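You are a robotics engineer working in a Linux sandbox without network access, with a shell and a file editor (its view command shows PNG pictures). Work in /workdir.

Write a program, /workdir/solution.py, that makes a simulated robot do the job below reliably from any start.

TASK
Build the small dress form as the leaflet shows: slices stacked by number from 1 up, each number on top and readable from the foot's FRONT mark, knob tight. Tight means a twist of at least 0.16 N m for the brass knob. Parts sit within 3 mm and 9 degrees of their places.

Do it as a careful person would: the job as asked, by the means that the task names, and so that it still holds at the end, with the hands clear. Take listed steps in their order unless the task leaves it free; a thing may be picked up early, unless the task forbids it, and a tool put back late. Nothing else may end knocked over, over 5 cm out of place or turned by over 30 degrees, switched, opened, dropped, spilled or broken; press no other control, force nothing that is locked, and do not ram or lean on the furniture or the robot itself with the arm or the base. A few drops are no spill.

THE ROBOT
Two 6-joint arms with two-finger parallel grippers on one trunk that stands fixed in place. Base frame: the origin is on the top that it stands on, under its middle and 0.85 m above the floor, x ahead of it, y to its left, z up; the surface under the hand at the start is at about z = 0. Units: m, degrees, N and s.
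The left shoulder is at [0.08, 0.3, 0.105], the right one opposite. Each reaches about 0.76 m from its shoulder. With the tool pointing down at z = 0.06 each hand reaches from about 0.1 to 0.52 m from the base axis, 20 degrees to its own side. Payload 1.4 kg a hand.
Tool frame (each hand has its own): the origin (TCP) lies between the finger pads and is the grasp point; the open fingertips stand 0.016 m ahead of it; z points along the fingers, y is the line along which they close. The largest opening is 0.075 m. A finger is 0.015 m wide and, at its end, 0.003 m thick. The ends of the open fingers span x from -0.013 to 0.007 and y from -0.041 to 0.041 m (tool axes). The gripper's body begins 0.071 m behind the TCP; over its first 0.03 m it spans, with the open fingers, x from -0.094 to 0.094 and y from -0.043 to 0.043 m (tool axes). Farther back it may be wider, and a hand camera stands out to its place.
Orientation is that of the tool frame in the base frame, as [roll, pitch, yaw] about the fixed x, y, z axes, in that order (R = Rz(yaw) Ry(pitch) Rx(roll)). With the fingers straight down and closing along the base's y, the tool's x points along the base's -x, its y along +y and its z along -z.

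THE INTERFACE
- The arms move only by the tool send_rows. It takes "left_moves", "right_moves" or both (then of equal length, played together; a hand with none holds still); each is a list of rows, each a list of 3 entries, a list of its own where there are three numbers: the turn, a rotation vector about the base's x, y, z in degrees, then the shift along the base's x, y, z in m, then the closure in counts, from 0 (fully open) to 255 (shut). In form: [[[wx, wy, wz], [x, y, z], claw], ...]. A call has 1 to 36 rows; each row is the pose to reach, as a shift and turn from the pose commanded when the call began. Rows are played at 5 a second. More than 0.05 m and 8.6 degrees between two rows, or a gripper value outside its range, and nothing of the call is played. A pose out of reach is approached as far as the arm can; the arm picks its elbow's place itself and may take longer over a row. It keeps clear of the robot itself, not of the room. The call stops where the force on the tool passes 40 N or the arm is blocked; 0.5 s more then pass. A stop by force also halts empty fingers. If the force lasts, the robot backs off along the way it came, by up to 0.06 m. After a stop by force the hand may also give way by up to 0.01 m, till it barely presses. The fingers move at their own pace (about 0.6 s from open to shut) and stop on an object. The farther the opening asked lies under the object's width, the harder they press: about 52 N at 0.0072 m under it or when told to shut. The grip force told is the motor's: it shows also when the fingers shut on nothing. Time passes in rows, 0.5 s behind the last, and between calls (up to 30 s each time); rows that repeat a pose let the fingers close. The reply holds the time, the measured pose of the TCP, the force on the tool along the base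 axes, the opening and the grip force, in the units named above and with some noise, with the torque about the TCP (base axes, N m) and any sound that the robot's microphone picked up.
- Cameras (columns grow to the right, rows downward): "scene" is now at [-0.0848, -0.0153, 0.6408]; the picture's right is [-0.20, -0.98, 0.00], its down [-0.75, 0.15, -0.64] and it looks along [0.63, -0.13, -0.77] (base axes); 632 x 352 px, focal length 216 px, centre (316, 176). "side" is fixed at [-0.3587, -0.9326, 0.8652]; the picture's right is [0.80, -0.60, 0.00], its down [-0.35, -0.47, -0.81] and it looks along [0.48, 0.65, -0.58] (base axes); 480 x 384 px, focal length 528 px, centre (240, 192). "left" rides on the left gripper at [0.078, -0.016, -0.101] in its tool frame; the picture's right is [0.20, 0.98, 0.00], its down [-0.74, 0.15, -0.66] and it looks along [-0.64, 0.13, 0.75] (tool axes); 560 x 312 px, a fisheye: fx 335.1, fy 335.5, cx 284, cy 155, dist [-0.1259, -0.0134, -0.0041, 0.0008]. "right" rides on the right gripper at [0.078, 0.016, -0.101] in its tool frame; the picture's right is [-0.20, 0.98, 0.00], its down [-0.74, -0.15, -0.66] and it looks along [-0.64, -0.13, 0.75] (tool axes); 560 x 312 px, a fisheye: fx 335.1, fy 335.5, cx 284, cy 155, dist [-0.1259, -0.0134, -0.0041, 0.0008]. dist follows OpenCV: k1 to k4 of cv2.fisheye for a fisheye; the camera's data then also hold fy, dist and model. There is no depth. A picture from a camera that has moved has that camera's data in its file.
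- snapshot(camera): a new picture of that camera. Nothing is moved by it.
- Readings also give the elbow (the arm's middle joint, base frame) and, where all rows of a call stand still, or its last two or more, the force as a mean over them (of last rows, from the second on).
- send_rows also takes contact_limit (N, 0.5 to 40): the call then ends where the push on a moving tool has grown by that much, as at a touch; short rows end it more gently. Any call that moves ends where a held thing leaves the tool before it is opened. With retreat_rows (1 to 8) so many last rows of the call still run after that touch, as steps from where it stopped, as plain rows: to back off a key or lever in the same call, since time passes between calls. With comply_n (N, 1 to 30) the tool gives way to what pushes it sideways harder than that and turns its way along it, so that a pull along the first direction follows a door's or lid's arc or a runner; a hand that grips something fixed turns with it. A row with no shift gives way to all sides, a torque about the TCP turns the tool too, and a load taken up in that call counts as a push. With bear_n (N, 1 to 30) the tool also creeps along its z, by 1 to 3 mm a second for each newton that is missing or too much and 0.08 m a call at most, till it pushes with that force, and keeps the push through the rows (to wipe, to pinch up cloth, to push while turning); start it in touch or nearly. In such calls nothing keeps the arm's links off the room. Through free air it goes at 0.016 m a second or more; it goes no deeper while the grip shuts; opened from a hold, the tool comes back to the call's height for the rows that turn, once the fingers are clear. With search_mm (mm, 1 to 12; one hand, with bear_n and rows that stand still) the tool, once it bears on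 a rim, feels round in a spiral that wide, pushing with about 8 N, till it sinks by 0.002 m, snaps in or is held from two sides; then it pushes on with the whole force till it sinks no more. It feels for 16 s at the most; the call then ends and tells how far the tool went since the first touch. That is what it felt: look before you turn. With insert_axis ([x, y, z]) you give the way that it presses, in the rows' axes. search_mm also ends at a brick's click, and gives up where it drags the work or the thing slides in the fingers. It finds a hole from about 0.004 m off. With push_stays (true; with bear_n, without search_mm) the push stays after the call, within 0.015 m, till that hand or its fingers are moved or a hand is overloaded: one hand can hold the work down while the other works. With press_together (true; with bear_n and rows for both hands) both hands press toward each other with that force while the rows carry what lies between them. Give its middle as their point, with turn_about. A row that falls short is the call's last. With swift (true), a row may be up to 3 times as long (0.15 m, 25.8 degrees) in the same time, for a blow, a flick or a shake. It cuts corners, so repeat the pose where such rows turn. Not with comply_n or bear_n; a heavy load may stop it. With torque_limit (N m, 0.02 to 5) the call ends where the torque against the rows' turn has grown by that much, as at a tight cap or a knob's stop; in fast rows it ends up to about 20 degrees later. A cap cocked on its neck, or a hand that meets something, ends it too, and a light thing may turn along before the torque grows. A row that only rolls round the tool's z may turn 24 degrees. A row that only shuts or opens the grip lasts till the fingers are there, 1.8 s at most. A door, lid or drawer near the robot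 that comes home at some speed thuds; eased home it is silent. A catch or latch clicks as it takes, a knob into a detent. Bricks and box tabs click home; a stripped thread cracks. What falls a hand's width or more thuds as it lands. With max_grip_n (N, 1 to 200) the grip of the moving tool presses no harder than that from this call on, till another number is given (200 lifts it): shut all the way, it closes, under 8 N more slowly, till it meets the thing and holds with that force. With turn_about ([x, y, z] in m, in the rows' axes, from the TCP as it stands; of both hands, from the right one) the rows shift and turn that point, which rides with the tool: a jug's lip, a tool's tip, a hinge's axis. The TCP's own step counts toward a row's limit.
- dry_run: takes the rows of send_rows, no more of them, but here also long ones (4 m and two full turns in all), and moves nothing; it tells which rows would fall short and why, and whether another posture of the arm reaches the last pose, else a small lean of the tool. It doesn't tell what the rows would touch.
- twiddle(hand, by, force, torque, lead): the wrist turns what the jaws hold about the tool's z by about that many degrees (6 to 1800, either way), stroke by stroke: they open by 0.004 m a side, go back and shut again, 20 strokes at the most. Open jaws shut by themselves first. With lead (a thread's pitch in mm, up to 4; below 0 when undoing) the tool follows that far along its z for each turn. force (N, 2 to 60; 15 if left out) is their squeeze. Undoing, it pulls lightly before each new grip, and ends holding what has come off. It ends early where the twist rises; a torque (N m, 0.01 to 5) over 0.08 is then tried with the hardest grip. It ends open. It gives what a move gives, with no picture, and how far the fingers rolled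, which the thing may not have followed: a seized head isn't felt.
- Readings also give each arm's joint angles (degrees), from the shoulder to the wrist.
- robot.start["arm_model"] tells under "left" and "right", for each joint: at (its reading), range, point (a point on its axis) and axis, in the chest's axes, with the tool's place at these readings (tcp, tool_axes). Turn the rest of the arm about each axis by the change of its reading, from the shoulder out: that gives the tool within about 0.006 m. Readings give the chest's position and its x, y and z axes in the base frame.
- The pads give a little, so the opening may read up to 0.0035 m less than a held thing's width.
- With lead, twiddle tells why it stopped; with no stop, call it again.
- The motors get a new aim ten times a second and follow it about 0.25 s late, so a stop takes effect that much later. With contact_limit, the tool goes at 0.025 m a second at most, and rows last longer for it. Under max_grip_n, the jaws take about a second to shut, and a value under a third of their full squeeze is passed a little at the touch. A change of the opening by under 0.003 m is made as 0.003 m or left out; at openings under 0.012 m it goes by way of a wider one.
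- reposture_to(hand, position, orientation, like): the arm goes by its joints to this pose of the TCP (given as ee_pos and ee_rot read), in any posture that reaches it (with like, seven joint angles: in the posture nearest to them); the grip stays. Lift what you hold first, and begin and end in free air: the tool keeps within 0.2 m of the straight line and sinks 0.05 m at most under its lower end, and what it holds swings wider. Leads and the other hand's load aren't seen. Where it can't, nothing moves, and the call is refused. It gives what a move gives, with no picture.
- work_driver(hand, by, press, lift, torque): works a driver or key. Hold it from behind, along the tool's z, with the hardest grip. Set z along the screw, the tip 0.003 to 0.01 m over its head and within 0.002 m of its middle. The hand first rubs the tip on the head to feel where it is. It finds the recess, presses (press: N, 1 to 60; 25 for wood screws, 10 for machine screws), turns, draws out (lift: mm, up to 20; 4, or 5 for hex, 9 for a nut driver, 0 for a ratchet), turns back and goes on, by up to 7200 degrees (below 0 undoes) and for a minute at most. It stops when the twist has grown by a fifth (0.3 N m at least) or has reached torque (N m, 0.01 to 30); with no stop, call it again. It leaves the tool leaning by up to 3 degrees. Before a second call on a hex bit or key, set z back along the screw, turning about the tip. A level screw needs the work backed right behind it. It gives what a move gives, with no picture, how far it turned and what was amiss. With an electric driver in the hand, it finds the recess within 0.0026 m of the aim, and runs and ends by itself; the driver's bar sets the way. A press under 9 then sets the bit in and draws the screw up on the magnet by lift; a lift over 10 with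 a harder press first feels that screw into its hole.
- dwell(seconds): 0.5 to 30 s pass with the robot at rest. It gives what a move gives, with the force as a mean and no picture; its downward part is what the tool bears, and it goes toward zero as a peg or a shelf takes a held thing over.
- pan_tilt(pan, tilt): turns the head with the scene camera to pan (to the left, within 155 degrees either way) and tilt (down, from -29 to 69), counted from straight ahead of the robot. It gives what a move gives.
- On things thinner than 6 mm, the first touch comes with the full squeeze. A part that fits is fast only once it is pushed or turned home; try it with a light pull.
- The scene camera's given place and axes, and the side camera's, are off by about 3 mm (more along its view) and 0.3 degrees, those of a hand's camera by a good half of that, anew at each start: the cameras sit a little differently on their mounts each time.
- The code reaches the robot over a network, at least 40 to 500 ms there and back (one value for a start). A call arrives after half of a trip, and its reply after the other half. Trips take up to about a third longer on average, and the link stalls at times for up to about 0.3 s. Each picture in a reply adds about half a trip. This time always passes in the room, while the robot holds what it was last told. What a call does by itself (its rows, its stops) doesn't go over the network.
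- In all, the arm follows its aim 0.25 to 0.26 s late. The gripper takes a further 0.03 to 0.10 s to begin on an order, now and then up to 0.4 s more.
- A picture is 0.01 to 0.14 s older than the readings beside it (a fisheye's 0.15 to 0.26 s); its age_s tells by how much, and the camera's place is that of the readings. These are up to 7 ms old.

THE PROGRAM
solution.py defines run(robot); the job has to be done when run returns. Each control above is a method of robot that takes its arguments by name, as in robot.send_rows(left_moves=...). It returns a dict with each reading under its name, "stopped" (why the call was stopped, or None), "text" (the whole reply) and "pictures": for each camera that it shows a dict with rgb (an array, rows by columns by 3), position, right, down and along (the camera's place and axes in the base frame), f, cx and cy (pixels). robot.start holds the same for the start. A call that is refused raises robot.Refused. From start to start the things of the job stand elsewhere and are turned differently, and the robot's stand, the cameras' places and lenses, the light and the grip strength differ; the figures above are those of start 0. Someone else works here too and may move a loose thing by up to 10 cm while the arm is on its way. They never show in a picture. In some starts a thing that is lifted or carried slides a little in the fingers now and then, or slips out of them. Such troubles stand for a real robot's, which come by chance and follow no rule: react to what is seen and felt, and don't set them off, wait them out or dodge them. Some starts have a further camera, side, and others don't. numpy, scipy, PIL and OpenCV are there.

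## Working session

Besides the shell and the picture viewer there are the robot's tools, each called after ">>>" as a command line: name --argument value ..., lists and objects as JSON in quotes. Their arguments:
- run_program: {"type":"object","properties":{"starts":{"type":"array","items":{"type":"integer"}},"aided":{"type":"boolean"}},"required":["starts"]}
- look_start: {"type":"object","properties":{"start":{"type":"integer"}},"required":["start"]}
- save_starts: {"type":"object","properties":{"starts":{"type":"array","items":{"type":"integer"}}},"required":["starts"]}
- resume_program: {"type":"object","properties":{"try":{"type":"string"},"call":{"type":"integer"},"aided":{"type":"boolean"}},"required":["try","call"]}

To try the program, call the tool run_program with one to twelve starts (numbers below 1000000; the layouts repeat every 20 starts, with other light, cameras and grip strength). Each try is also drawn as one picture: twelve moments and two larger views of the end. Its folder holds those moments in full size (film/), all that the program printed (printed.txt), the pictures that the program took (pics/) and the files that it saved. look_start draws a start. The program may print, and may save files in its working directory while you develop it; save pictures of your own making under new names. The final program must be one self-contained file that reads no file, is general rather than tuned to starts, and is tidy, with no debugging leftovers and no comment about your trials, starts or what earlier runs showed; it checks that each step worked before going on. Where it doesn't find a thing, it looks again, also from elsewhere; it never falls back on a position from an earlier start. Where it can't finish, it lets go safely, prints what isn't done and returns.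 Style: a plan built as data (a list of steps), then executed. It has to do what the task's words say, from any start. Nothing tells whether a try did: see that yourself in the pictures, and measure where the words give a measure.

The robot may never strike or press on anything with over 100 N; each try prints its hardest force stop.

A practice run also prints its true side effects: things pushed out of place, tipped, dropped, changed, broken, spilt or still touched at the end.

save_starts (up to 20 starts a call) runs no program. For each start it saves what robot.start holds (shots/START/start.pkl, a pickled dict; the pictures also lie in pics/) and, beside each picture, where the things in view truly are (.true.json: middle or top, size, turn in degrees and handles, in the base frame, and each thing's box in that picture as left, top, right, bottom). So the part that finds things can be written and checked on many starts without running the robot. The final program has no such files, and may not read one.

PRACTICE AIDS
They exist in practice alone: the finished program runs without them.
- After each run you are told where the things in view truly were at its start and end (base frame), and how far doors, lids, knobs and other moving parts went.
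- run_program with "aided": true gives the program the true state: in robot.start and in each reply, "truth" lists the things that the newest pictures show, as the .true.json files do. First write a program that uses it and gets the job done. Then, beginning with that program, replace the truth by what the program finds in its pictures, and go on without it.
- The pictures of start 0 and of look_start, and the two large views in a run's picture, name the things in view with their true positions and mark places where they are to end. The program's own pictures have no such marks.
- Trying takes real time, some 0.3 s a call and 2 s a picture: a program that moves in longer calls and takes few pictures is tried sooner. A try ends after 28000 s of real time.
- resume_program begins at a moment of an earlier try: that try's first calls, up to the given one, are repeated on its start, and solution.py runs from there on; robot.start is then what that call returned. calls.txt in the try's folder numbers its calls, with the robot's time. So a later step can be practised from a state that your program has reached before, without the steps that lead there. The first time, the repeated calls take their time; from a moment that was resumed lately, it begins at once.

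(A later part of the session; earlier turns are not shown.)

```bash
cd /workdir; cat src/70_building.py src/80_plan.py
```

```text
# ---------------------------------------------------------------- building the dress form

SOCKET = 0.028          # depth of the foot's socket
BOSS = 0.04             # width of the boss around it
WORK_PLACE = np.array([0.278, -0.028, 0.036])       # for the boss's top: here the right wrist has room for every step
WORK_YAW = -91.0        # of the foot in that place
LIFT = 0.025            # by which the hand rises to carry the foot
PLAY_ON_STUD = 0.0035   # of a part's hole
LEAN = 57.0             # of a hand that threads: its body then passes beside the spine
KNOB_GRASP = np.array(52.0), 0.017      # lean and depth
STROKE = 80.0           # degrees that the wrist can turn the knob in one go
MOST_TURNS = 11         # after which the knob cannot have caught the thread
SEATED = 0.1            # N m by which the twist grows when the knob meets the cap
TIGHT = 0.22            # N m to which it is then tightened
DRAG = 0.13             # N m of the joints' friction that show in the reading
PRESS = 9.0             # N with which the foot is held down meanwhile
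TIPS = np.array([0.005, 0.0, 0.016])    # where the fingers touch it, in tool axes
DIPS = np.array([[-1.5, -1.5, 0], [-3, -3, -1], [0, 0, -1], [1, -3, 0], [-3, 1, 0], [2, 2, 0]])     # mm, tried in turn
STAGES = np.array([[x, y, 0] for x in (0.15, 0.165, 0.41) for y in (0.03, 0.06, 0.0, 0.09, -0.04)])


class Builder(Bench):
    """The steps of the job. The right hand does all the work on the spine.

    A part taken from above cannot pass down the tall spine. So each is first laid on the knob, which
    serves as a stand until its own turn comes, and is then taken again with a leaning hand.
    """

    def __init__(self, bot):
        super().__init__(bot)
        self.hand, self.stacked = bot.right, []
        self.offsets = [np.zeros(3)]        # from where the right hand holds parts to where the left camera sees them

    def heading(self):
        """The way along the foot in which the hand points when it works on the spine."""
        return 60 + wrap(yaw_of(self.things["foot"].R) - 60, 180)

    def grasp_heading(self, part):
        """The way in a part's own axes in which the hand points when it threads it; round parts leave it the roomier side."""
        return self.heading() - yaw_of(self.things["foot"].R) - 15 * part.round()

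    def move_foot(self, arm, goal):
        """Take the foot by its boss and carry it, just off the bench, until it stands like goal."""
        foot = self.things["foot"]
        at, axes = grasp_of(foot, *combinations(np.arange(0, 360, 10), [15, 0, 30], [0.014]))
        ends = [(end.p + at @ end.R.T, end.R @ axes) for end in (foot, goal)]
        gaps = np.min([self.room_over(arm, foot, p, R, 0) for p, R in ends], 0)
        best = np.argmax(np.minimum(gaps, 0.015))
        (p, R), (to, turned) = [(p[best], R[best]) for p, R in ends]
        note("move foot", arm.name, (goal.p - foot.p) * 1e3, "heading %.0f to %.0f" % (wrap(heading_of(R)), wrap(heading_of(turned))), "gap %.1f" % (gaps[best] * 1e3))
        arm.grip(BOSS + 0.022)
        self.reach(arm, p + RISE * UP, R)
        arm.way_out = p + RISE * UP, R
        arm.move(p, R, step=0.008, settle=True)
        if abs(arm.grip(0, rows=4) - BOSS) > 0.005:
            raise Trouble("the fingers missed the foot")
        arm.way_out = to + RISE * UP, turned
        for pose in ((p + LIFT * UP, R), (to + LIFT * UP, turned), (to, turned)):
            arm.move(*pose, step=0.005)
            note("   foot", (arm.pose()[0] - pose[0]) * 1e3, arm.width(), self.bot.reading[arm.name + "_force"])
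        arm.grip(BOSS + 0.022)
        self.things["foot"] = goal
        self.back_off(arm)

    def place_foot(self, arm):
        """See that the foot stands in the work place, and set it there if it does not."""
        if "foot" not in self.things:
            self.search("foot")
        for _ in range(6):
            if self.relook(arm, "foot", self.heading() - 45):
                foot = self.things["foot"]
                swing = wrap(WORK_YAW - yaw_of(foot.R), 180)
                if np.hypot(np.linalg.norm(foot.p - WORK_PLACE) / 0.025, swing / 12) < 1:
                    return
                self.move_foot(arm, foot.at(WORK_PLACE, yawed(yaw_of(foot.R) + swing)))
        raise Trouble("the foot could not be set in its place")

    def lose_spine(self, p):
        """Keep well clear of where the spine stood until it has been seen again."""
        self.unknown = [[*p[:2], 0.04, p[2] + STUD]]

    def draw_spine(self):
        """Take the spine out of its block."""
        arm = self.hand
        if "spine" not in self.things:
            self.survey(arm.name)
        if "spine" not in self.things:
            raise Trouble("the spine was not found")
        self.place_foot(arm)
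        spine = self.things["spine"]
        azimuth = arm.true.azimuth(spine.p)
        heading = azimuth + wrap(yaw_of(self.things["block"].R) - azimuth, 90)
        p, R = spine.bottom() + 0.102 * UP - 0.008 * ahead(heading), tool(heading, 62.0)
        self.reach(arm, p - 0.07 * ahead(heading), R)
        seen = locate(spine, arm.look(), [0.002, 0.002, 0, 0.003, 0.003, 0], ups=[0])
        note("sight", "%.2f" % seen.support, (seen.p - spine.p) * 1e3, thing=seen)
        if seen.support < 0.5:
            self.lose_spine(self.things.pop("spine").p)
            raise Trouble("the spine has gone from its place")
        self.things["spine"] = spine.at(seen.p, yawed(heading))
        arm.way_out, p = arm.pose(), p + seen.p - spine.p
        arm.move(p, R, step=0.012, settle=True)
        self.grip(arm, self.things["spine"])
        arm.held.bare = spine.size[2]
        for rise, step in ((0.018, 0.004), (0.036, 0.005), (0.11, 0.01)):
            arm.move(p + rise * UP, R, step)
            note("   drawn", (arm.pose()[0] - p - rise * UP) * 1e3, self.bot.reading["right_force"])
            if rise < 0.04 and (p - arm.pose()[0])[2] + rise > 0.01:
                arm.move(p, R, step)
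                self.lose_spine(self.release(arm).p)
                raise Trouble("the spine jams in its block")
        arm.way_out = None

    def watch_end(self):
        """Let the left camera tell how the held spine stands over the socket; gives whether that was no news."""
        foot, spine = self.things["foot"], self.hand.carried()
        views = [self.peer(self.bot.left, foot.p + 0.02 * UP, heading, [20, 35, 5]) for heading in (-45, -125)]
        pairs = [(locate(foot, view, [0.003, 0.003, 0.003, 0, 0, 0.02]),
                  locate(spine, view, [0.004, 0.004, 0.003, 0.04, 0.04, 0.02], ups=range(-42, 16, 3))) for view in views]
        if max(hole.support for hole, _ in pairs) < 0.6:
            self.lost["foot"] = self.things.pop("foot").p
            raise Trouble("the foot has gone from its place")
        end, top = (foot.p + triangulated(views, foot.p, [seen.bottom() + up * seen.R[:, 2] - hole.p for hole, seen in pairs])
                    for up in (0, 0.08))
        axes = turn(np.cross(spine.R[:, 2], unit(top - end))) @ spine.R
        self.hand.hold(spine.at(end + spine.size[2] * axes[:, 2], axes))
        note("watch", ["%.2f %.2f" % (a.support, b.support) for a, b in pairs], "end", (end - spine.bottom()) * 1e3, "turn", np.degrees(rotvec(axes @ spine.R.T)), thing=self.hand.carried())
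        return np.linalg.norm(end - spine.bottom()) < 0.005 and min(seen.support for _, seen in pairs) > 0.6

    def sees_planted(self, spine):
        """Whether the top of the held spine is as low as it is when the spine stands on the socket's floor."""
        view = self.peer(self.bot.left, spine.p, -30, [55, 62])
        self.park(self.bot.left)
        seen = locate(spine.topmost(), view, [0.003, 0.003, 0.003, 0.02, 0.02, 0.03], ups=range(-6, 34, 3))
        note("planted", "%.2f" % seen.support, (seen.p - spine.p) * 1e3, thing=seen)
        return seen.support > 0.6 and seen.p[2] - spine.p[2] < SOCKET / 2

    def plant(self):
        """Tilt the spine so that a corner dips into the foot's socket, slide that to the socket's corner and right it."""
        arm = self.hand
        if "spine" in self.fixed:
            return
        if arm.held is None:
            self.draw_spine()
        else:
            self.place_foot(self.bot.left)
        socket, axes = self.things["foot"].p, yawed(self.heading())
        planted = SPINE.at(socket + (SPINE.size[2] - SOCKET) * UP, axes)

        def pose(bottom, tilt=0.0):
            R = axes @ turn(np.radians(tilt) * np.array([-1, 1, 0]))
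            return arm.holding(socket + axes @ bottom / 1e3 + arm.held.size[2] * R[:, 2], R)

        def depth():
            return socket[2] - arm.carried().bottom()[2]

        self.park(self.bot.left)
        self.reach(arm, *pose([0, 0, 60]))
        for offset in DIPS:
            for height in (50, 15, 15, 15, 15):
                arm.way_out = pose([0, 0, 60])
                arm.move(*pose([0, 0, height]), step=0.01, settle=True)
                if self.watch_end() and height < 50:
                    break
            else:
                raise Trouble("the spine's end was not seen over the socket")
            self.park(self.bot.left)
            end, push = arm.held.bottom(), axes @ [0.5, 0.5, -0.5]
            arm.move(*pose(offset + [-2.5, -2.5, 7], 8), step=0.01, settle=True)
            arm.bear(arm.line(*pose(offset + [-2.5, -2.5, -3], 8), 0.001))
            note("   dip", (arm.carried().bottom() - socket) @ axes * 1e3)
            arm.bear(arm.line(*pose(offset + [4, 4, -4], 8), 0.0005), push, end, linger=0)
            note("   slid", (arm.carried().bottom() - socket) @ axes * 1e3)
            arm.bear(arm.line(*pose(offset + [2, 2, -10]), 0.002), push, end)
            note("insert", offset, (arm.carried().bottom() - socket) @ axes * 1e3)
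            if depth() > 0.005:
                arm.bear(arm.line(*pose(offset + [1, 1, -SOCKET * 1e3]), 0.001), -0.5 * UP, end)
                note("   depth %.1f" % (depth() * 1e3))
                if depth() > 0.02 and self.sees_planted(planted):
                    break
            arm.bear(arm.line(*pose(offset + [0, 0, 15]), 0.002))
        else:
            raise Trouble("the spine did not go into the socket")
        self.release(arm)
        self.things["spine"] = planted
        self.fixed.add("spine")
        self.withdraw()

    def behind(self, p, R):
        """A pose of the open hand clear of the spine, behind one that is around it and easier on the wrist."""
        return p - 0.075 * unit(R[:, 2] * [1, 1, 0]) + 0.01 * UP, yawed(-8.0) @ R

    def withdraw(self):
        self.hand.way_out = self.behind(*self.hand.pose())
        self.back_off(self.hand)

    def find_all(self):
        for part in STACK + [KNOB]:
            if part.name not in self.things:
                self.search(part.name)

    def room_to_take(self, name, p, headings):
        """The gaps around a leaning hand that takes a part off the knob, if that stands at p."""
        R = tool(headings, LEAN + 0 * headings)
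        return self.room_at(self.hand, p + 0.036 * UP, R, width=OPEN, but=["knob", name], floor=-1)[1]

    def stage(self, name):
        """The freest place and heading for taking a part off the knob, the present place if that will do."""
        place, swing = combinations(np.arange(len(STAGES)), [15, -10, 40])
        p = STAGES[place.astype(int)]
        heading = self.hand.true.azimuth(p) + swing
        self.park(self.bot.left)
        free = np.minimum(self.room_to_take(name, p, heading), self.gaps(p + 0.01 * UP, but=["knob", name]) - 0.05)
        best = np.argmax(np.minimum(free, 0.012) + 0.008 * (np.linalg.norm((p - self.things["knob"].p)[:, :2], axis=1) < 0.012))
        return p[best], heading[best]

    def lay_out(self, name):
        """Get a part onto the knob (the knob: onto the bench), turned so that the leaning hand can take it."""
        for _ in range(12):
            if not {name, "knob"} <= set(self.things):
                self.find_all()
            place, heading = self.stage(name)
            part, knob = self.things[name], self.things["knob"]
            yaw = heading - self.grasp_heading(part)
            off = wrap(yaw_of(part.R) - yaw, part.period())
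            handy = abs(off) < 12 or abs(off) < 35 and self.room_to_take(name, place[None], np.array([heading + off]))[0] > 0.008
            on_knob = part is knob or np.linalg.norm(part.bottom() - knob.p) < 0.012
            if part.fallen():
                self.stand_up(name)
            elif part.tilt() > 8 and not on_knob and np.linalg.norm(part.p - knob.p) < part.size[0] / 2 + 0.016:
                self.carry(name, self.spare_places(part)[0], yaw_of(part.R))        # it leans on the knob and hides it
            elif knob.fallen():
                self.stand_up("knob")
            elif np.linalg.norm(knob.bottom() - place) > 0.012 and (part is knob or not on_knob):
                self.carry("knob", place + knob.size[2] * UP, 0.0)
            elif not on_knob:
                arm = self.arm_for(part.p)
                if self.relook(arm, "knob", arm.true.azimuth(knob.p)):
                    self.carry(name, self.things["knob"].p + part.size[2] * UP, yaw)
            elif not handy:
                self.carry(name, knob.p + part.size[2] * UP, yaw)
            elif self.relook(self.hand, name, heading + off):
                part = self.things[name]
                part.R = part.R @ yawed(wrap(yaw_of(part.R) - yaw, part.period()) - yaw_of(part.R) + yaw)
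                return
        raise Trouble("the %s could not be laid out" % name)

    def fetch(self, name):
        """Take a part with a leaning hand, its number on top."""
        for _ in range(4):
            self.lay_out(name)
            part = self.things[name]
            grasp = KNOB_GRASP if name == "knob" else (np.array(LEAN), min(part.size[2] + 0.001, 0.015))
            self.take(self.hand, part, grasp_of(part, self.grasp_heading(part), *grasp))
            if not part.face_down:
                return
            self.shed(self.hand, LEAN - 120)      # tipped well past upright, it falls on over
        raise Trouble("the %s lies on its face" % name)

    def on_spine(self, level, swing=0.0, aside=(0, 0, 0)):
        """The hand's pose that has the held part's underside at a level above the spine's shoulder."""
        foot, top = self.things["foot"], self.things["spine"].p
        axis = unit(top - foot.p + SOCKET * UP)
        R = turn(np.cross(UP, axis)) @ yawed(swing) @ foot.R
        return self.hand.holding(top + (level + self.hand.held.size[2]) * axis + foot.R @ aside, R)

    def watch_top(self):
        """Let both hands' cameras tell where the spine's top is under the held part; gives how far off it is."""
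        spine, part = self.things["spine"], self.hand.carried()
        views = [self.hand.look(), self.peer(self.bot.left, spine.p + 0.012 * UP, -30, [55, 62])]
        self.hand.mask(views[1])
        seen = locate(part.moved(np.median(self.offsets, 0), np.eye(3)), views[1],
                      [0.001, 0.001, 0.002, 0.01, 0.01, 0.01], (-2, 0, 2), (-2, 0, 2))
        self.offsets.append(seen.p - part.p)
        tops = [locate(spine, view, [0.002, 0.002, 0.002, 0.01, 0.01, 0.03]) for view in views]
        if max(top.support for top in tops) < 0.45:
            raise Trouble("the spine is not where it should stand")
        for view in views:
            view.p[2] = spine.p[2]
        miss = triangulated(views, spine.p, np.array([tops[0].p - part.bottom(), tops[1].p - seen.bottom()]) * [1, 1, 0])
        spine.p = np.r_[(part.bottom() + miss)[:2], spine.p[2]]
        note("miss", miss * 1e3, "top", (spine.p - self.things["foot"].p)[:2] * 1e3, "%.2f %.2f %.2f" % (seen.support, tops[0].support, tops[1].support), (seen.p - part.p) * 1e3, thing=part)
        note("spine", thing=spine)
        return np.linalg.norm(miss)

    def thread(self, name, level):
        """Take a part and bring it over the stud, down to a level."""
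        arm, foot, spine = self.hand, self.things["foot"], self.things["spine"]
        self.fetch(name)
        spine.p = np.r_[foot.p[:2], spine.p[2]]
        over = self.on_spine(STUD + arm.held.size[1] / 2 + 0.006 - arm.held.size[2] / 2)
        self.reach(arm, *over)
        self.gauge(arm)
        arm.way_out = over
        for guess in (0, 0, 0.003, -0.003):
            for _ in range(3):
                arm.move(*self.on_spine(STUD + 0.007), step=0.01, settle=True)
                if self.watch_top() < 0.0022:
                    break
            spine.p = spine.p + guess * foot.R[:, 0]
            reached = arm.lower(self.on_spine, np.arange(0.006, level - 0.008, -0.006), 0.005)
            if level < reached < 0.006:
                for aside in (PLAY_ON_STUD, -PLAY_ON_STUD, 0):
                    arm.bear(arm.line(*self.on_spine(0.006, aside=[aside, aside, 0]), 0.001))
                reached = arm.lower(self.on_spine, [-0.005, level - 0.006], 0.005)
            for swing in (4.0, -4.0):
                if level < reached < 0.006:
                    note("   swing", swing)
                    arm.bear(arm.line(*self.on_spine(level - 0.003, swing), 0.002))
                    reached = arm.lower(self.on_spine, [level - 0.006], 0.005)
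            if reached < level:
                return
            arm.bear(arm.line(*self.on_spine(STUD + 0.007), 0.003))
        raise Trouble("the %s did not go onto the spine" % name)

    def seated(self):
        """The next part as it lies when it is stacked."""
        part, foot = STACK[len(self.stacked)], self.things["foot"]
        return part.at(foot.p + sum(other.size[2] for other in self.stacked + [part]) * UP, foot.R)

    def sees_seated(self, part):
        """Whether a part that left the fingers has slid down the spine."""
        self.park(self.bot.left)
        view = self.peer(self.hand, part.p, self.heading() - 20, [45, 35, 57])
        seen = locate(part, view, [0.002, 0.002, 0.002, 0.01, 0.01, 0.03])
        note("seated?", part.name, "%.2f" % seen.support, (seen.p - part.p) * 1e3, thing=seen)
        return seen.support > 0.72

    def stack(self, name):
        """Thread a part onto the spine and slide it down onto the one before."""
        if name in self.fixed:
            return
        arm, spine, part = self.hand, self.things["spine"], self.seated()
        seat = part.bottom()[2] - spine.p[2]
        if name in self.things or not self.sees_seated(part):
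            self.thread(name, -0.005)
            levels = np.linspace(-0.012, seat - 0.01, int(-seat / 0.045) + 2)[1:]
            reached = arm.lower(self.on_spine, levels, 0.012)
            note("   seat %.1f" % ((reached - seat) * 1e3))
            if reached > seat + 0.005 or arm.width() < part.size[1] - 0.006:
                raise Trouble("the %s stuck on the spine" % name)
            self.release(arm)
            arm.way_out = self.behind(*arm.pose())
        self.things[name] = part
        self.stacked.append(part)
        self.fixed.add(name)
        spine.bare = min(-seat - part.size[2], 0.2)
        spine.parts = [part.moved(-spine.R.T @ np.r_[part.p[:2], spine.p[2]], spine.R.T) for part in self.stacked]
        if arm.way_out is not None:
            self.back_off(arm)

    def set_knob(self):
        """Set the knob on the stud."""
        if "knob" in self.fixed:
            return
        self.thread("knob", 0.0105)
        self.release(self.hand)
        self.things["knob"] = KNOB.at(self.stacked[-1].p + (KNOB.size[2] + 0.004) * UP, np.eye(3))
        self.fixed.add("knob")
        self.withdraw()

    def at_knob(self, swing=0.0):
        """The hand's pose around the knob on the stud."""
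        knob = self.things["knob"]
        p, R = grasp_of(knob, np.array(self.heading() + swing), *KNOB_GRASP)
        return knob.p + p, R

    def swing(self):
        return wrap(yaw_of(self.hand.pose()[1] @ self.at_knob()[1].T))

    def swing_to(self, last, step, **options):
        """Swing the hand about the knob, step degrees a row."""
        first = self.swing()
        swings = np.linspace(first, last, int(abs(last - first) / step) + 2)[1:]
        aims = np.array([self.hand.true.solve(*self.at_knob(swing)) for swing in swings])
        if self.hand.room(aims).min() < 0:
            raise Trouble("the right hand cannot reach")
        self.hand.follow(aims, **options)

    def resists(self, last, step, torque):
        """Turn the knob; gives whether its twist grew by a torque before the hand got to a swing."""
        if abs(self.hand.grip(0, rows=4) - KNOB.size[1]) > 0.004:
            raise Trouble("the fingers missed the knob")
        try:
            self.swing_to(last, step, torque_limit=torque)
            resisted = self.bot.reading["right_moment"][2] > torque + DRAG
        except Trouble:
            resisted = "torque" in str(self.bot.reading["stopped"])
            if not resisted:
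                raise
        note("   turned to %.1f" % self.swing(), resisted, self.bot.reading["right_moment"], self.bot.reading["right_force"])
        self.hand.grip(KNOB.gape())
        return resisted

    def steady(self):
        """Hold the foot down with the left fingertips, so that it cannot turn along with the knob."""
        arm, foot = self.bot.left, self.things["foot"]
        self.park(self.hand)
        arm.grip(0.012)
        p, R = grasp_of(foot, *combinations(self.heading() + np.arange(150, 211, 10), [50]), foot.boss)
        p = p + foot.p + 0.41 * foot.size[0] * ahead(self.heading())
        gaps = np.min([self.room_at(arm, p + rise * UP, R, but=["foot"], floor=-1)[1] for rise in (0, 0.015)], 0)
        p, R = p[np.argmax(gaps)], R[np.argmax(gaps)]
        note("steady", gaps * 1e3)
        way_out = p + 0.015 * UP - 0.03 * R[:, 2], R
        self.reach(arm, *way_out)
        arm.way_out = way_out
        arm.move(p + 0.006 * UP, R, step=0.01)
        arm.bear(arm.line(p, R, 0.002), -0.3 * PRESS * UP, TIPS)
        self.press()
        note("   pressed", (arm.pose()[0] - p) * 1e3, self.bot.reading["left_force"])
        if abs(arm.pose()[0][2] - p[2]) > 0.007:
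            raise Trouble("the fingers missed the foot")

    def press(self):
        self.bot.left.bear([self.bot.left.aim], -PRESS * UP, TIPS, linger=0)

    def screw(self):
        """Turn the knob on, stroke by stroke, until it meets the cap; then tighten it slowly."""
        arm, misses = self.hand, 0
        swings = [swing for swing in np.arange(-STROKE, 1, 5) if arm.room(arm.true.solve(*self.at_knob(swing))) > 1]
        first, middle, last = max(swings), np.mean(swings), min(swings)
        note("strokes", first, last)
        self.steady()
        arm.grip(KNOB.gape())
        self.reach(arm, *self.behind(*self.at_knob(middle)))
        arm.way_out = self.behind(*self.at_knob(middle))
        arm.move(*self.at_knob(middle), step=0.012)
        for _ in range(int(MOST_TURNS * 360 / (first - last))):
            self.swing_to(first, 8.0)
            if self.resists(last, 3.5, SEATED):
                self.press()
                self.swing_to(middle + 15, 8.0, settle=True)
                if self.resists(middle, 0.5, TIGHT):
                    return
                misses += 1
                if misses > 3:
                    break
        raise Trouble("the knob did not get tight")

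    def check_knob(self):
        """See that the tight knob has come down onto the cap."""
        cap = self.stacked[-1]
        view = self.peer(self.bot.left, cap.p + 0.012 * UP, -30, [55, 62])
        self.park(self.bot.left)
        cap = locate(cap, view, [0.002, 0.002, 0.003, 0.01, 0.01, 0])
        knob = locate(KNOB.at(cap.p + KNOB.size[2] * UP, cap.R), view, [0.001, 0.001, 0.002, 0.01, 0.01, 0], [0], range(-2, 9, 2))
        note("check", "%.2f %.2f" % (cap.support, knob.support), (knob.bottom() - cap.p) * 1e3, thing=knob)
        if min(cap.support, knob.support) > 0.5 and knob.bottom()[2] - cap.p[2] > 0.003:
            raise Trouble("the knob is not down on the cap")

    def recover(self):
        """Get both hands out of where they are, lay down the part they hold, and park them."""
        for arm in self.bot.arms:
            if arm.held is not None and arm.width() < arm.held.size[1] - 0.006:
                self.lost[arm.held.name] = arm.pose()[0]
                arm.held, arm.load = None, 0.0
            if arm.held is None:
                arm.grip(arm.width() + 0.016)
            if arm.way_out is not None:
                self.back_off(arm)
        for arm in sorted(self.bot.arms, key=lambda arm: arm.held is not None):
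            if arm.held is not None and arm.held.name != "spine":
                self.put(arm, arm.origin)
            if arm.held is None:
                self.park(arm)

    def give_up(self):
        """Lay down whatever is still in a hand, the spine on its side."""
        for arm in self.bot.arms:
            if arm.held is not None:
                self.shed(arm, lean_of(arm.held.R[:, 2]) - 90 * (arm.held.name == "spine"))
        self.recover()


# ---------------------------------------------------------------- the plan

PLAN = [("survey", "right"), ("survey", "left"), ("plant",), ("find_all",), *[("stack", part.name) for part in STACK],
        ("set_knob",), ("screw",), ("recover",), ("check_knob",)]
ATTEMPTS = 8


def works(builder, step):
    """Try a step once; gives whether it worked, and prints why if it did not."""
    try:
        getattr(builder, step[0])(*step[1:])
    except (Trouble, ValueError, builder.bot.robot.Refused) as trouble:
        print("%s: %s" % (" ".join(step), trouble))
        return False
    return True


def achieves(builder, step):
    """Try a step until it works, getting both hands free between the attempts."""
    for _ in range(ATTEMPTS):
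        if works(builder, step):
            return True
        if not any(works(builder, ("recover",)) for _ in range(ATTEMPTS)):
            break
    return False


def run(robot):
    builder = Builder(Bot(robot))
    for done, step in enumerate(PLAN):
        if not achieves(builder, step):
            works(builder, ("give_up",))
            print("Not done:", ", ".join(map(" ".join, PLAN[done:])))
            return
    print("The dress form is built and its knob is tight.")
```

```bash
cd /workdir; cat src/50_planning.py src/60_handling.py
```

```text
# ---------------------------------------------------------------- free paths

EFFORT = np.array([1.0, 1.0, 1.0, 0.6, 0.6, 0.4])       # how much a degree of each joint counts on a path
BODY = [[0.0, 0.0, 0.05, 0.7], [0.06, 0.3, 0.075, 0.18], [0.06, -0.3, 0.075, 0.18]]     # neck and shoulders, as posts
BENCH = np.array([[-0.15, -0.56], [0.54, 0.51]])        # corners of the work area; things may stand around it
HEADROOM = 0.42                                         # above this, the arms may leave the work area
FLOOR = 0.035                                           # paths stay above whatever lies on the bench
TALL = 0.06                                             # things higher than this topple at a touch
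MARGINS = [[0.025, 0.05], [0.02, 0.038], [0.014, 0.025]]     # of a path to anything and to tall things, tried in turn
CORNERS = [[0.43, y, 0.12, 0.3] for y in (-0.48, 0.48)]  # left alone until they have been looked at

# Boxes (lower and upper corner) around the fixtures at the work area's edge: a bin, a press with its
# bed, anvil, ram and lever, and the tray of a machine.
FIXTURES = np.array([[[-0.2, -0.7, -1], [0.17, -0.465, 0.1]], [[0.3, -0.7, -1], [0.6, -0.47, 0.023]],
                     [[0.325, -0.7, -1], [0.435, -0.477, 0.043]], [[0.35, -0.7, -1], [0.6, -0.508, 0.25]],
                     [[0.3, -0.7, 0.25], [0.39, -0.51, 0.34]], [[0.245, -0.7, 0.32], [0.335, -0.505, 0.435]],
                     [[0.488, -0.363, -1], [0.6, -0.252, 0.028]]])


def to_fixtures(points):
    """From each point to the nearest fixture; negative inside one."""
    outside = np.maximum(FIXTURES[:, 0] - points[..., None, :], points[..., None, :] - FIXTURES[:, 1])
    return (np.linalg.norm(np.maximum(outside, 0), axis=-1) + np.minimum(outside.max(-1), 0)).min(-1)


def to_posts(points, posts):
    """From each point to the nearest of some upright cylinders (x, y, radius, top); negative inside one."""
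    aside = np.linalg.norm(points[..., None, :2] - posts[:, :2], axis=-1) - posts[:, 2]
    above = points[..., None, 2] - posts[:, 3]
    return np.where((aside > 0) & (above > 0), np.hypot(aside, above), np.maximum(aside, above)).min(-1, initial=1)


class Space:
    """What the arms keep clear of: the bench, the things on it, the surroundings and each other."""

    def __init__(self, bot):
        self.bot, self.things, self.unknown = bot, {}, CORNERS
        self.chance = np.random.default_rng(0)

    def other(self, arm):
        return self.bot.right if arm is self.bot.left else self.bot.left

    def gaps(self, points, but=()):
        """From each point to the nearest thing or to the surroundings."""
        posts = np.vstack(BODY + self.unknown + [thing.posts() for name, thing in self.things.items() if name not in but])
        inside = np.minimum(points[..., :2] - BENCH[0], BENCH[1] - points[..., :2]).min(-1)
        return np.min([to_posts(points, posts), to_fixtures(points), np.maximum(inside, points[..., 2] - HEADROOM)], 0)

    def clearance(self, arm, qs, width=None, but=(), floor=FLOOR):
        """The least gap at each set of joint angles."""
        centres, radii = arm.balls(np.atleast_2d(qs), arm.width() if width is None else width)
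        other = self.other(arm)
        theirs, their_radii = other.balls(other.aim[None], other.width())
        to_other = (np.linalg.norm(centres[:, :, None] - theirs[0], axis=3) - their_radii).min(2) - 0.02
        return (np.min([self.gaps(centres, but), to_other, centres[..., 2] - floor], 0) - radii).min(1)

    def to_tall(self, arm, qs):
        """The least gap to a tall thing at each set of joint angles."""
        centres, radii = arm.balls(qs, arm.width())
        posts = np.vstack([np.zeros((0, 4))] + [thing.posts() for thing in self.things.values()])
        return (to_posts(centres, posts[posts[:, 3] > TALL]) - radii).min(1)

    def room_at(self, arm, p, R, **how):
        """Joint angles and clearances of many tool poses; minus one for those out of reach."""
        qs, gaps = arm.true.solve(p, R), np.full(len(p), -1.0)
        reached = arm.room(qs) > 4
        if reached.any():
            gaps[reached] = self.clearance(arm, qs[reached], **how)
        return qs, gaps

    def route(self, arm, goal, margins):
        """A free path to joint angles: the lowest plain one, else from two random trees that grow toward each other.
        Each margin gives way only near an end of the path that lies within it."""
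        def leeway(qs):
            return np.c_[self.clearance(arm, qs), self.to_tall(arm, qs)]

        ends = np.array([arm.aim, goal])
        at_ends = leeway(ends) - 0.003

        def toward(a, b):
            """The free part of a straight path, and whether that is all of it."""
            qs = np.linspace(a, b, int(np.abs((b - a) * EFFORT).max() / 2) + 2)
            away = np.linalg.norm((qs[:, None] - ends) * EFFORT, axis=2, keepdims=True)
            free = (leeway(qs) > np.minimum(margins, (at_ends + 0.0006 * away).min(1))).all(1)
            return qs[:None if free.all() else max(free.argmin(), 1)], free.all()

        def grow(tree, target):
            path = min(tree, key=lambda path: np.linalg.norm((path[-1] - target) * EFFORT))
            qs, arrived = toward(path[-1], target)
            tree.append(np.vstack([path, qs[1:]]))
            return arrived

        p, R = arm.true.forward(ends)
        for rise in (0, 0.03, 0.06, 0.1):
            stops = np.vstack([ends[0], arm.true.solve(p + rise * UP, R, ends), goal]) if rise else ends
            if arm.room(stops).min() > 0:
                legs = [toward(a, b) for a, b in zip(stops, stops[1:])]
                if all(arrived for _, arrived in legs):
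                    return np.vstack([qs for qs, _ in legs])
        trees, target = [[ends[:1]], [ends[1:]]], goal
        for attempt in range(300):
            first, second = trees[attempt % 2], trees[1 - attempt % 2]
            grow(first, target)
            if grow(second, first[-1][-1]):
                break
            target = ends[0] + self.chance.uniform(-0.2, 1.2) * (goal - ends[0])
            target = np.clip(target + self.chance.normal(size=6) * self.chance.uniform(5, 35), *arm.range)
        else:
            return None
        path = np.vstack([trees[0][-1], trees[1][-1][::-1]])
        for _ in range(40):
            a, b = np.sort(self.chance.integers(len(path), size=2))
            qs, arrived = toward(path[a], path[b])
            path = np.vstack([path[:a], qs, path[b + 1:]]) if arrived else path
        return path

    def travel(self, arm, goal, settle=False):
        """Go to joint angles by a free path, at half speed past tall things so that the lagging joints cut no corners."""
        if arm.room(goal) < 1:
            raise Trouble("the %s hand cannot reach" % arm.name)
        arm.trim = np.zeros(6)
        for margins in MARGINS:
            path = self.route(arm, goal, margins)
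            if path is not None:
                stops = (np.arange(len(path)) % 2 == 0) | (self.to_tall(arm, path) < 0.06)
                return arm.follow([*path[1:-1][stops[1:-1]], goal], settle)
        note("stuck", arm.aim, goal, self.clearance(arm, np.array([arm.aim, goal])))
        raise Trouble("no free path for the %s arm" % arm.name)

    def reach(self, arm, p, R, settle=False):
        self.travel(arm, arm.true.solve(p, R), settle)

    def park(self, arm):
        p, R = np.array([0.27, 0.3 * arm.side, 0.17]), tool(0.0, 10.0)
        if np.linalg.norm(arm.pose()[0] - p) > 0.03:
            self.reach(arm, p, R)

    def peer(self, arm, point, heading, leans):
        """A close view of a point, from as near to a heading as the hand has room."""
        swing, lean, far = combinations([0, 10, -10, 20, -20, 30, -30, 45, -45, 90, -90, 180], leans, [0.075, 0.1, 0.13])
        R = tool(heading + swing, lean)
        qs, gaps = self.room_at(arm, point + 0.02 * R[..., 0] - far[:, None] * R[..., 2], R)
        self.travel(arm, qs[np.argmax(np.minimum(gaps, 0.015))])
        return arm.look()

    def vantages(self, arm, points, count):
        """Postures from which the camera sees the points steeply, closely and from all sides."""
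        eye, need, chosen = copy.copy(arm.eye), np.ones(len(points)), []
        for sector in np.linspace(-1, 1, count) * min(100, 18 * count):
            targets = points[self.chance.choice(len(points), 300, p=need / need.sum())]
            swing, lean, roll, far = self.chance.uniform([-35, -30, -0.3, 0.16], [35, 20, 0.3, 0.28], (300, 4)).T
            R = tool(arm.true.azimuth(targets) + sector + swing, lean) @ turn(roll[:, None] * [1, 0, 0])
            p = targets - R @ arm.mount[0] - far[:, None] * (R @ unit(np.array([-0.4, 0, 1])))
            qs, gaps = self.room_at(arm, p, R)
            options = []
            for q in qs[gaps > 0.03][:40]:
                eye.p, eye.R = arm.camera(q, arm.errors)
                options.append((eye.quality(points), q))
            if options:
                quality, q = max(options, key=lambda option: option[0] @ need)
                need = need * (1 - 0.7 * quality)
                chosen.append(q)
        return chosen


# ---------------------------------------------------------------- looking for things and moving them

SIDES = {"left": ([0.13, -0.08], [0.47, 0.49]), "right": ([0.13, -0.49], [0.47, 0.06])}
PATCHES = np.array([[x, y] for x in (0.2, 0.38) for y in (-0.38, -0.13, 0.13, 0.38)])
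LEANING_VIEWS = [(0.03, 30, (0, 45, 90)), (0.05, 55, (90, 45, 0)), (0.17, 55, (0, 45, 90)), (0.29, 55, (90, 45, 10))]
RISE = 0.05             # how far above its place a thing is carried to and from
LOW_LEANS = -40.0, 50.0     # between which the fingers reach down to the bench
RIGHTS_ITSELF = 25.0    # degrees of tilt from which a tall part falls onto its end
PUSH = 0.06             # how far the fingers go to push a thing
EVEN = np.r_[-0.1:0.11:0.025, 0.23:0.36:0.03]       # distances to the side that are not at a mat's edge
SPARE_PLACES = np.array([[x, y, MAT] for x in (0.24, 0.31, 0.38) for y in (0.22, 0.29, 0.36)]
                        + [[0.41, 0, 0], [0.41, 0.08, 0], [0.31, 0.09, 0]])      # on the left side


def grasp_of(thing, heading, lean, depth):
    """Tool poses in a thing's own axes, with the fingertips so deep under its top."""
    angle = np.radians(lean)
    tips = 0.016 * np.cos(angle) + 0.007 * np.abs(np.sin(angle))
    behind = 0.008 * np.sin(angle)
    return [0, thing.bulge, 0] + (tips - depth)[..., None] * UP - behind[..., None] * ahead(heading), tool(heading, lean)


def rising(R):
    """The way up that keeps between the fingers' planes."""
    return unit(UP - R[..., 1] * R[..., 2:, 1])


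class Bench(Space):
    """Knows where the things are, and moves the loose ones about."""

    def __init__(self, bot):
        super().__init__(bot)
        self.fixed, self.lost = {"foot", "block"}, {}
        self.blocked = []       # tool poses at which the fingers have not got around the next thing

    def arm_for(self, p):
        """The arm on a point's side, unless its hand is full."""
        arm = self.bot.left if p[1] > 0 else self.bot.right
        return arm if arm.held is None else self.other(arm)

    def look_over(self, arm, low, high, count):
        self.park(self.other(arm))
        arm.grip(OPEN)
        views = []
        for q in self.vantages(arm, level_grid(low, high, 0.03, 0.02).reshape(-1, 3), count):
            self.travel(arm, q)
            views.append(arm.look())
        return views

    def taken(self, thing):
        """Whether something else is known to be where a thing seems to be."""
        return any(np.linalg.norm((thing.p - other.p) * [1, 1, 2]) < 0.015 for other in self.things.values() if other.name != thing.name)

    def remember(self, views, low, high):
        """Note what views show between two corners."""
        found, held = recognise(views, low, high), [arm.held.name for arm in self.bot.arms if arm.held is not None]
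        for name, thing in found.items():
            if not self.taken(thing) and name not in held and (name not in self.things or name not in self.fixed and thing.support > 0.8):
                self.things[name] = thing
        note("found", {name: round(float(thing.support), 2) for name, thing in found.items()})

    def survey(self, side):
        """Calibrate an arm on its side of the bench, with the foot's underside as the common zero, and see what is there."""
        arm, (low, high) = getattr(self.bot, side), SIDES[side]
        views = self.look_over(arm, low, high, 16)
        leaning = [self.peer(arm, np.array([0.3, 0.0, z]), -arm.side * heading, [lean])
                   for z, lean, headings in LEANING_VIEWS for heading in headings]
        calibrate(arm, views + leaning)
        views += leaning[:3]
        foot = recognise(views, [0.15, -0.15], [0.42, 0.12]).get("foot")
        if foot is None:
            raise Trouble("the foot was not found")
        grounded = foot.moved(-foot.bottom()[2] * UP, np.eye(3))
        if np.linalg.norm(self.things.setdefault("foot", grounded).p - grounded.p) > 0.018:
            self.things["foot"] = grounded      # it has been moved since the other hand saw it
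            self.relook(self.other(arm), "foot", self.other(arm).true.azimuth(foot.p))
        shift = self.things["foot"].p * [1, 1, 0] - foot.bottom()
        arm.correct(arm.errors + np.r_[np.zeros(12), shift * 1e3, 0, 0])
        for view in views:
            view.p = view.p + shift
        self.remember(views, low, high)
        if "spine" not in self.things:
            self.things.update(find_spine(views, low, high))
        if "spine" in self.things:
            self.unknown = []
        note("survey", side, arm.errors, "shift", shift * 1e3, "foot", foot.p * 1e3, yaw_of(foot.R), foot.support)

    def search(self, name):
        """Look for a thing around its last place, then patch by patch."""
        if name in self.things:
            self.lost[name] = self.things.pop(name).p
        last = self.lost.get(name, PATCHES[4])[:2]
        for middle in [last, *sorted(PATCHES, key=lambda patch: np.linalg.norm(patch - last))]:
            low, high = np.maximum(middle - 0.13, [0.06, -0.54]), np.minimum(middle + 0.13, [0.55, 0.53])
            views = self.look_over(self.arm_for(middle), low, high, 6)
            self.remember(views, low, high)
            if name in LOOSE and (name not in self.things or self.things[name].support < 0.8):
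                self.inspect(LOOSE[name], views, low, high)
            if name in self.things:
                return
        raise Trouble("the %s was not found" % name)

    def suggested(self, part, views, low, high, places):
        """Fits of a lost part around the free holes between two corners, and lying on its side at places."""
        holes = holes_at(views, spots(views, low, high)[0]) if part.walls() else []
        fits = [holed(part, hole, near) for hole, near in holes if not self.taken(hole)]
        fits += [tumbled(part, views, place) for place in places]
< truncated lines 275-281 >
...elf.suggested(part, views, low, high, places[self.gaps(places * [1, 1, 0]) > 0.004])
        places = [guess.middle() for guess in doubtful + [guess for guess in guesses if guess.support > 0.68]]
        for _ in range(3):
            if not places:
                return
            place, arm = places[0], self.arm_for(places[0])
            places = [other for other in places if np.linalg.norm(other - place) > 0.02]
            self.park(self.other(arm))
            close = [self.peer(arm, place, arm.true.azimuth(place) + swing, [0, 20, -15]) for swing in (-60, 0, 60)]
            low, high = place[:2] - 0.05, place[:2] + 0.05
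            fits = self.suggested(part, close, low, high, place + 0.007 * QUARTERS[:, 0])[:1]
            fits += [judged(seen, close) for name, seen in recognise(close, low, high).items() if name == part.name]
            seen = max(fits, key=lambda guess: guess.support - 0.05 * guess.fallen())
            note("inspect", part.name, place * 1e3, ["%.2f tilt %.0f" % (g.support, g.tilt()) for g in fits], thing=seen)
            if seen.support > (0.75 if seen.fallen() else 0.7):
                self.things[part.name] = seen
                return

    def relook(self, arm, name, heading):
        """Look at a loose thing from just above it; if it has gone, find it again and give False."""
        thing = self.things[name]
        self.park(self.other(arm))
        arm.grip(OPEN)
        views = [self.peer(arm, thing.p, heading, [0, 20, -15])]
        spread = [0.01, 0.01, 0.002, 0, 0, 0.2] if thing.tilt() < 4 else [0.004, 0.004, 0.002, 0.05, 0.05, 0.1]
        seen = refit(thing, views, spread)
        note("relook", name, "%.2f" % seen.support, seen.p * 1e3, "%.1f" % yaw_of(seen.R), "by", (seen.p - thing.p) * 1e3, thing=seen)
        if seen.support < 0.56:
            self.search(name)
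            return False
        upright = readable(seen, views)
        seen.face_down = upright.face_down = bool(seen.mark) and lettering(upright, views) < BLANK
        self.things[name] = seen if seen.face_down else upright
        return self.things[name].R[:, 0] @ thing.R[:, 0] > 0

    def take(self, arm, thing, grasp):
        """Pick a thing up with the tool at a pose given in the thing's axes."""
        p, R = thing.p + thing.R @ grasp[0], thing.R @ grasp[1]
        arm.grip(thing.gape())
        self.reach(arm, p + RISE * rising(R), R)
        arm.way_out = p + RISE * rising(R), R
        arm.move(p, R, step=0.008, settle=True)
        note("at", thing.name, (arm.pose()[0] - p) * 1e3)
        if arm.gap() > 0.004:
            self.blocked.append((p, R))
            raise Trouble("the fingers did not get around the %s" % thing.name)
        self.grip(arm, thing)
        self.back_off(arm)

    def grip(self, arm, thing):
        """Shut the fingers on a thing, which they centre and square up."""
        if abs(arm.grip(0, rows=4) + 0.001 - thing.size[1]) > 0.004:
            raise Trouble("the fingers missed the %s" % thing.name)
        held = arm.hold(thing)
        note("grip", thing.name, arm.width(), held.p * 1e3)
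        square = turn(np.cross(held.R[:, 2], unit(held.R[:, 2] * [1, 0, 1])))
        arm.held = held.moved(held.middle() * [1, 0, 1] - square @ held.middle(), square)
        arm.origin, arm.load, self.blocked = self.things.pop(thing.name), thing.weight, []

    def back_off(self, arm):
        way_out, arm.way_out = arm.way_out, None
        arm.move(*way_out, step=0.012)

    def gauge(self, arm):
        """See how far a thing has slid up or down in the fingers."""
        thing = arm.carried()
        seen = locate(thing, arm.look(), [0.0003, 0.0003, 0.002, 0.003, 0.003, 0.003], [0], range(-9, 5))
        note("gauge", seen.name, "%.2f" % seen.support, (seen.p - thing.p) * 1e3, thing=seen)
        if seen.support > 0.62:
            arm.hold(thing.moved((seen.p - thing.p) * UP, np.eye(3)))

    def release(self, arm):
        """Open the fingers and give what they held, placed on the bench."""
        thing = arm.carried()
        arm.held, arm.load = None, 0.0
        arm.follow([arm.joints()])
        arm.grip(thing.gape())
        return thing

    def put(self, arm, goal):
        """Set what a hand holds down so that it lies like goal."""
        self.reach(arm, *arm.holding(goal.p + RISE * UP, goal.R))
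        arm.way_out = arm.holding(goal.p + RISE * UP, goal.R)
        arm.move(*arm.holding(goal.p + 0.005 * UP, goal.R), step=0.01, settle=True)
        levels = np.arange(-0.004, -goal.bottom()[2] - 0.009, -0.004)
        level = arm.lower(lambda level: arm.holding(goal.p + level * UP, goal.R), levels, 0.003)
        thing = self.release(arm)
        note("put", goal.name, (thing.p - goal.p) * 1e3)
        self.things[goal.name] = goal.at(np.r_[thing.p[:2], goal.p[2] + level * (level < -0.005)], goal.R)
        self.back_off(arm)

    def shed(self, arm, lean):
        """Let go of what a hand holds at a lean, as low as it can over a free place. A thing that
        is left lying points its top at the arm, from where it is best stood up."""
        hand, low = arm.hand_balls(OPEN), LOW_LEANS[0] <= lean <= LOW_LEANS[1]
        height = MAT + 0.006 - np.min(hand[:, :3] @ tool(0.0, lean)[2] - hand[:, 3])
        x, y, heading = combinations(np.arange(0.18, 0.42, 0.03), EVEN * arm.side, np.arange(0, 360, 15))
        p, R = np.c_[x, y, 0 * x + height], tool(heading, lean + 0 * x)
        landing = (p + R @ arm.held.middle()) * [1, 1, 0]
        room = np.minimum(self.gaps(landing + MAT * UP) - arm.held.size[0] / 2, 0.04)
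        options = np.flatnonzero(room > min(room.max() - 0.01, 0.015))
        gaps = np.min([self.room_at(arm, p[options] + rise * UP, R[options], width=OPEN, floor=-1)[1] for rise in (0, RISE)], 0)
        outward = (R @ arm.held.R[:, 2] * ahead(arm.true.azimuth(p))).sum(1)
        merits = np.minimum(gaps, 0.02) + (0.3 * room - 0.01 * outward)[options] + 0.002 * self.chance.random(len(options))
        p, R, landing = (values[options[np.argmax(merits)]] for values in (p, R, landing))
        note("shed", p * 1e3, "heading %.0f lean %.0f" % (wrap(heading_of(R)), lean), merits.max(), gaps.max())
        self.reach(arm, p + RISE * UP, R)
        arm.way_out = arm.pose()
        arm.move(p, R, step=0.01, settle=True)
        if low:
            arm.lower(lambda level: (p + level * UP, R), np.arange(-0.006, -0.024, -0.004), 0.003)
        self.lost[self.release(arm).name] = landing
        self.back_off(arm)

    def room_over(self, arm, thing, p, R, floor):
        """The least gaps around a hand that comes down to tool poses for a thing, and above a floor."""
        return np.min([self.room_at(arm, p + rise * rising(R), R, floor=z, width=thing.gape(), but=[thing.name])[1]
                       for rise, z in [(0, -1), (RISE / 2, -1), (RISE, -1), (0, floor - 0.008)]], 0)

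    def grasps(self, arm, thing):
        """The roomiest grasps of a thing, best first: their merits, and their tool poses in its axes before and
        after the fingers shut. These differ where level fingers right a tall thing that leans."""
        leaning = thing.tilt() > 8
        headings, leans, depths, righting = combinations(*thing.ways_to_grasp(), range(1 + (leaning and thing.tall() and not thing.fallen())))
        depths = np.where(righting, depths.max(), depths)
        at, axes = grasp_of(thing, headings, leans, depths)
        roll = turn(-(righting * (ahead(headings + 90) @ thing.R[2]))[:, None] * ahead(headings))
        middle = np.array([0, thing.bulge, -thing.size[2] / 2])
        picks, turns = middle + np.einsum("nij,nj->ni", roll, at - middle), roll @ axes
        p, R = thing.p + picks @ thing.R.T, thing.R @ turns
        merits = np.minimum(self.room_over(arm, thing, p, R, 0.002 if leaning else thing.bottom()[2]), 0.008)
        upright = thing.upright_at(leans)
        merits -= 4e-5 * (np.abs(upright) - np.abs(upright).min()) + 2e-4 * np.minimum(np.abs(upright - np.clip(upright, *LOW_LEANS)), 35)
        merits -= 0.001 * righting + 0.3 * (depths.max() - depths) + 0.002 * np.abs(R[:, 2, 1])
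        for where, turned in self.blocked:
            merits -= 0.006 * (np.linalg.norm(p - where, axis=1) + 0.03 * np.linalg.norm(R - turned, axis=(1, 2)) < 0.01)
        best = np.argsort(-merits)[:24]
        return merits[best], (picks[best], turns[best]), (at[best], axes[best])

    def transfer(self, arm, thing, p, yaw):
        """The roomiest way for an arm to set a thing upright at p, turned as near to yaw as may be: its merit,
        the grasp and the thing as it would then lie."""
        merits, (picks, turns), (at, axes) = self.grasps(arm, thing)
        options = []
        for miss in np.arange(0, 360, 15.0):
            R, off = yawed(yaw + miss), abs(wrap(miss, thing.period()))
            putting = self.room_over(arm, thing, p + at @ R.T, R @ axes, p[2] - thing.size[2])
            total = merits + np.minimum(putting - 0.005, 0) - 0.006 * (off > 0) - 4e-5 * off
            options.append((total.max(), (picks[np.argmax(total)], turns[np.argmax(total)]), thing.at(p, R)))
        return max(options, key=lambda option: option[0])

    def stand_up(self, name):
        """Take a fallen part and set it on its end; if the hand cannot tilt it so far, lay it down at a handier place."""
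        thing = self.things[name]
        arm = self.arm_for(thing.p)
        self.park(self.other(arm))
        merits, (picks, turns), _ = self.grasps(arm, thing)
        lean = lean_of(turns[0][2])
        note("stand up", name, "merit %.1f lean %.0f" % (merits[0] * 1e3, lean), thing.middle() * 1e3, thing.R[:, 2])
        if not thing.tall() or merits[0] < -0.015 or len(self.blocked) > 1:
            return self.nudge(name)
        if self.relook(arm, name, heading_of(thing.R @ turns[0])):
            self.take(arm, self.things[name], (picks[0], turns[0]))
            upright = thing.upright_at(lean)
            stands = abs(upright - np.clip(upright, *LOW_LEANS)) < RIGHTS_ITSELF
            self.shed(arm, np.clip(upright if stands else lean - 90 * np.sign(lean), *LOW_LEANS))

    def nudge(self, name):
        """Push a thing that cannot be taken toward free room: not uphill if it leans, and end on if it has fallen."""
        thing = self.things[name]
        arm = self.arm_for(thing.p)
        self.park(self.other(arm))
        arm.grip(0.012)
        way, heading, lean = combinations(np.arange(0, 360, 20), np.arange(0, 360, 30), [0, 25, 42, -20])
        push, R = ahead(way), tool(heading, lean)
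        own = push @ thing.R
        extent = np.linalg.norm(own[:, :2] * thing.size[:2], axis=1) / 2 + np.abs(own[:, 2]) * thing.size[2] / 2
        start = thing.middle() - (extent[:, None] + 0.015) * push - 0.016 * R[..., 2] + (0.007 * np.abs(R[:, 2:, 0]) - 0.002) * UP
        gaps = np.min([self.room_at(arm, p, R, but=[name], floor=-1)[1]
                       for p in (start + RISE * UP, start, start + PUSH / 2 * push, start + PUSH * push)], 0)
        room = self.gaps(thing.middle() * [1, 1, 0] + (PUSH - 0.01) * push + MAT * UP, [name]) - extent
        allowed = (np.abs(own[:, 2]) > 0.7 if thing.fallen() else own[:, 2] > -0.1) & ((R[..., 2] * push).sum(1) > -0.1)
        best = np.argmax(np.minimum(gaps, 0.006) + 0.3 * np.minimum(room, 0.03) + 0.002 * self.chance.random(len(way)) + allowed)
        note("nudge", name, arm.name, way[best], heading[best], lean[best], "gap %.1f room %.1f along %.2f" % (gaps[best] * 1e3, room[best] * 1e3, own[best, 2]))
        self.lost[name], self.blocked = self.things[name].p, []
        if gaps[best] < -0.012:
            del self.things[name]
            raise Trouble("no way to get at the %s" % name)
        self.reach(arm, start[best] + RISE * UP, R[best])
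        for p, step in ((start[best], 0.008), (start[best] + PUSH * push[best], 0.004)):
            arm.way_out = p + RISE * UP, R[best]
            arm.move(p, R[best], step)
        self.back_off(arm)
        self.search(name)

    def spare_places(self, thing):
        """Free places for a thing's top on its side of the bench, the nearest first."""
        places = SPARE_PLACES * [1, self.arm_for(thing.p).side, 1]
        free = self.gaps(places * [1, 1, 0], [thing.name]) - thing.size[0] / 2
        return sorted(places[free >= min(0.01, free.max())] + thing.size[2] * UP, key=lambda place: np.linalg.norm(place - thing.p))

    def pulls_out(self, arm, name):
        """If a part is hemmed in or leans steeply, take it by its wall and set it down at a free place; gives whether it was."""
        thing = self.things[name]
        self.park(self.other(arm))
        plain = self.grasps(arm, thing)[0][0]
        if not thing.round():
            plain -= 0.015 * (len(self.blocked) + (thing.tilt() > 20))
        if plain > (0.0025 if thing.round() else -0.006) or not thing.walls():
            return False
        options = [self.transfer(arm, wall, self.spare_places(thing)[0], yaw_of(wall.R)) for wall in thing.walls()]
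        side = np.argmax([merit for merit, _, _ in options])
        merit, grasp, goal = options[side]
        note("pull out", name, "plain %.1f" % (plain * 1e3), [float(round(o[0] * 1e3, 1)) for o in options], wrap(heading_of(thing.walls()[side].R @ grasp[1])))
        if merit < max(plain + 0.003, -0.012):
            return False
        if self.relook(arm, name, heading_of(thing.walls()[side].R @ grasp[1])):
            self.take(arm, self.things[name].walls()[side], grasp)
            self.put(arm, goal)
            self.search(name)
        return True

    def carry(self, name, p, yaw):
        """Move a thing to p with whichever arm suits, turning it toward yaw; from an awkward place, to a better one first."""
        thing, near = self.things[name], self.arm_for(self.things[name].p)
        if len(self.blocked) > 2:
            return self.nudge(name)
        if self.pulls_out(near, name):
            return
        options = []
        for arm, place, cost in [(near, p, 0), (self.other(near), p, 0), *[(near, place, 0.008) for place in self.spare_places(thing)[:4]]]:
            self.park(self.other(arm))
            merit, grasp, goal = self.transfer(arm, thing, place, yaw)
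            options.append((merit - cost, arm, grasp, goal))
            if merit > -0.012:
                break
        merit, arm, grasp, goal = max(options, key=lambda option: option[0])
        if merit < -0.03 or merit < -0.012 and self.blocked:
            return self.nudge(name)
        heading = heading_of(thing.R @ grasp[1])
        note("carry", name, arm.name, "merit %.1f" % (merit * 1e3), "heading %.0f" % wrap(heading), "lean %.0f" % -np.degrees(np.arcsin((self.things[name].R @ grasp[1])[2, 0])), "roll %.0f" % np.degrees(np.arcsin((self.things[name].R @ grasp[1])[2, 1])), "to yaw %.0f" % yaw_of(goal.R))
        if self.relook(arm, name, heading):
            self.take(arm, self.things[name], grasp)
            self.put(arm, goal)
```

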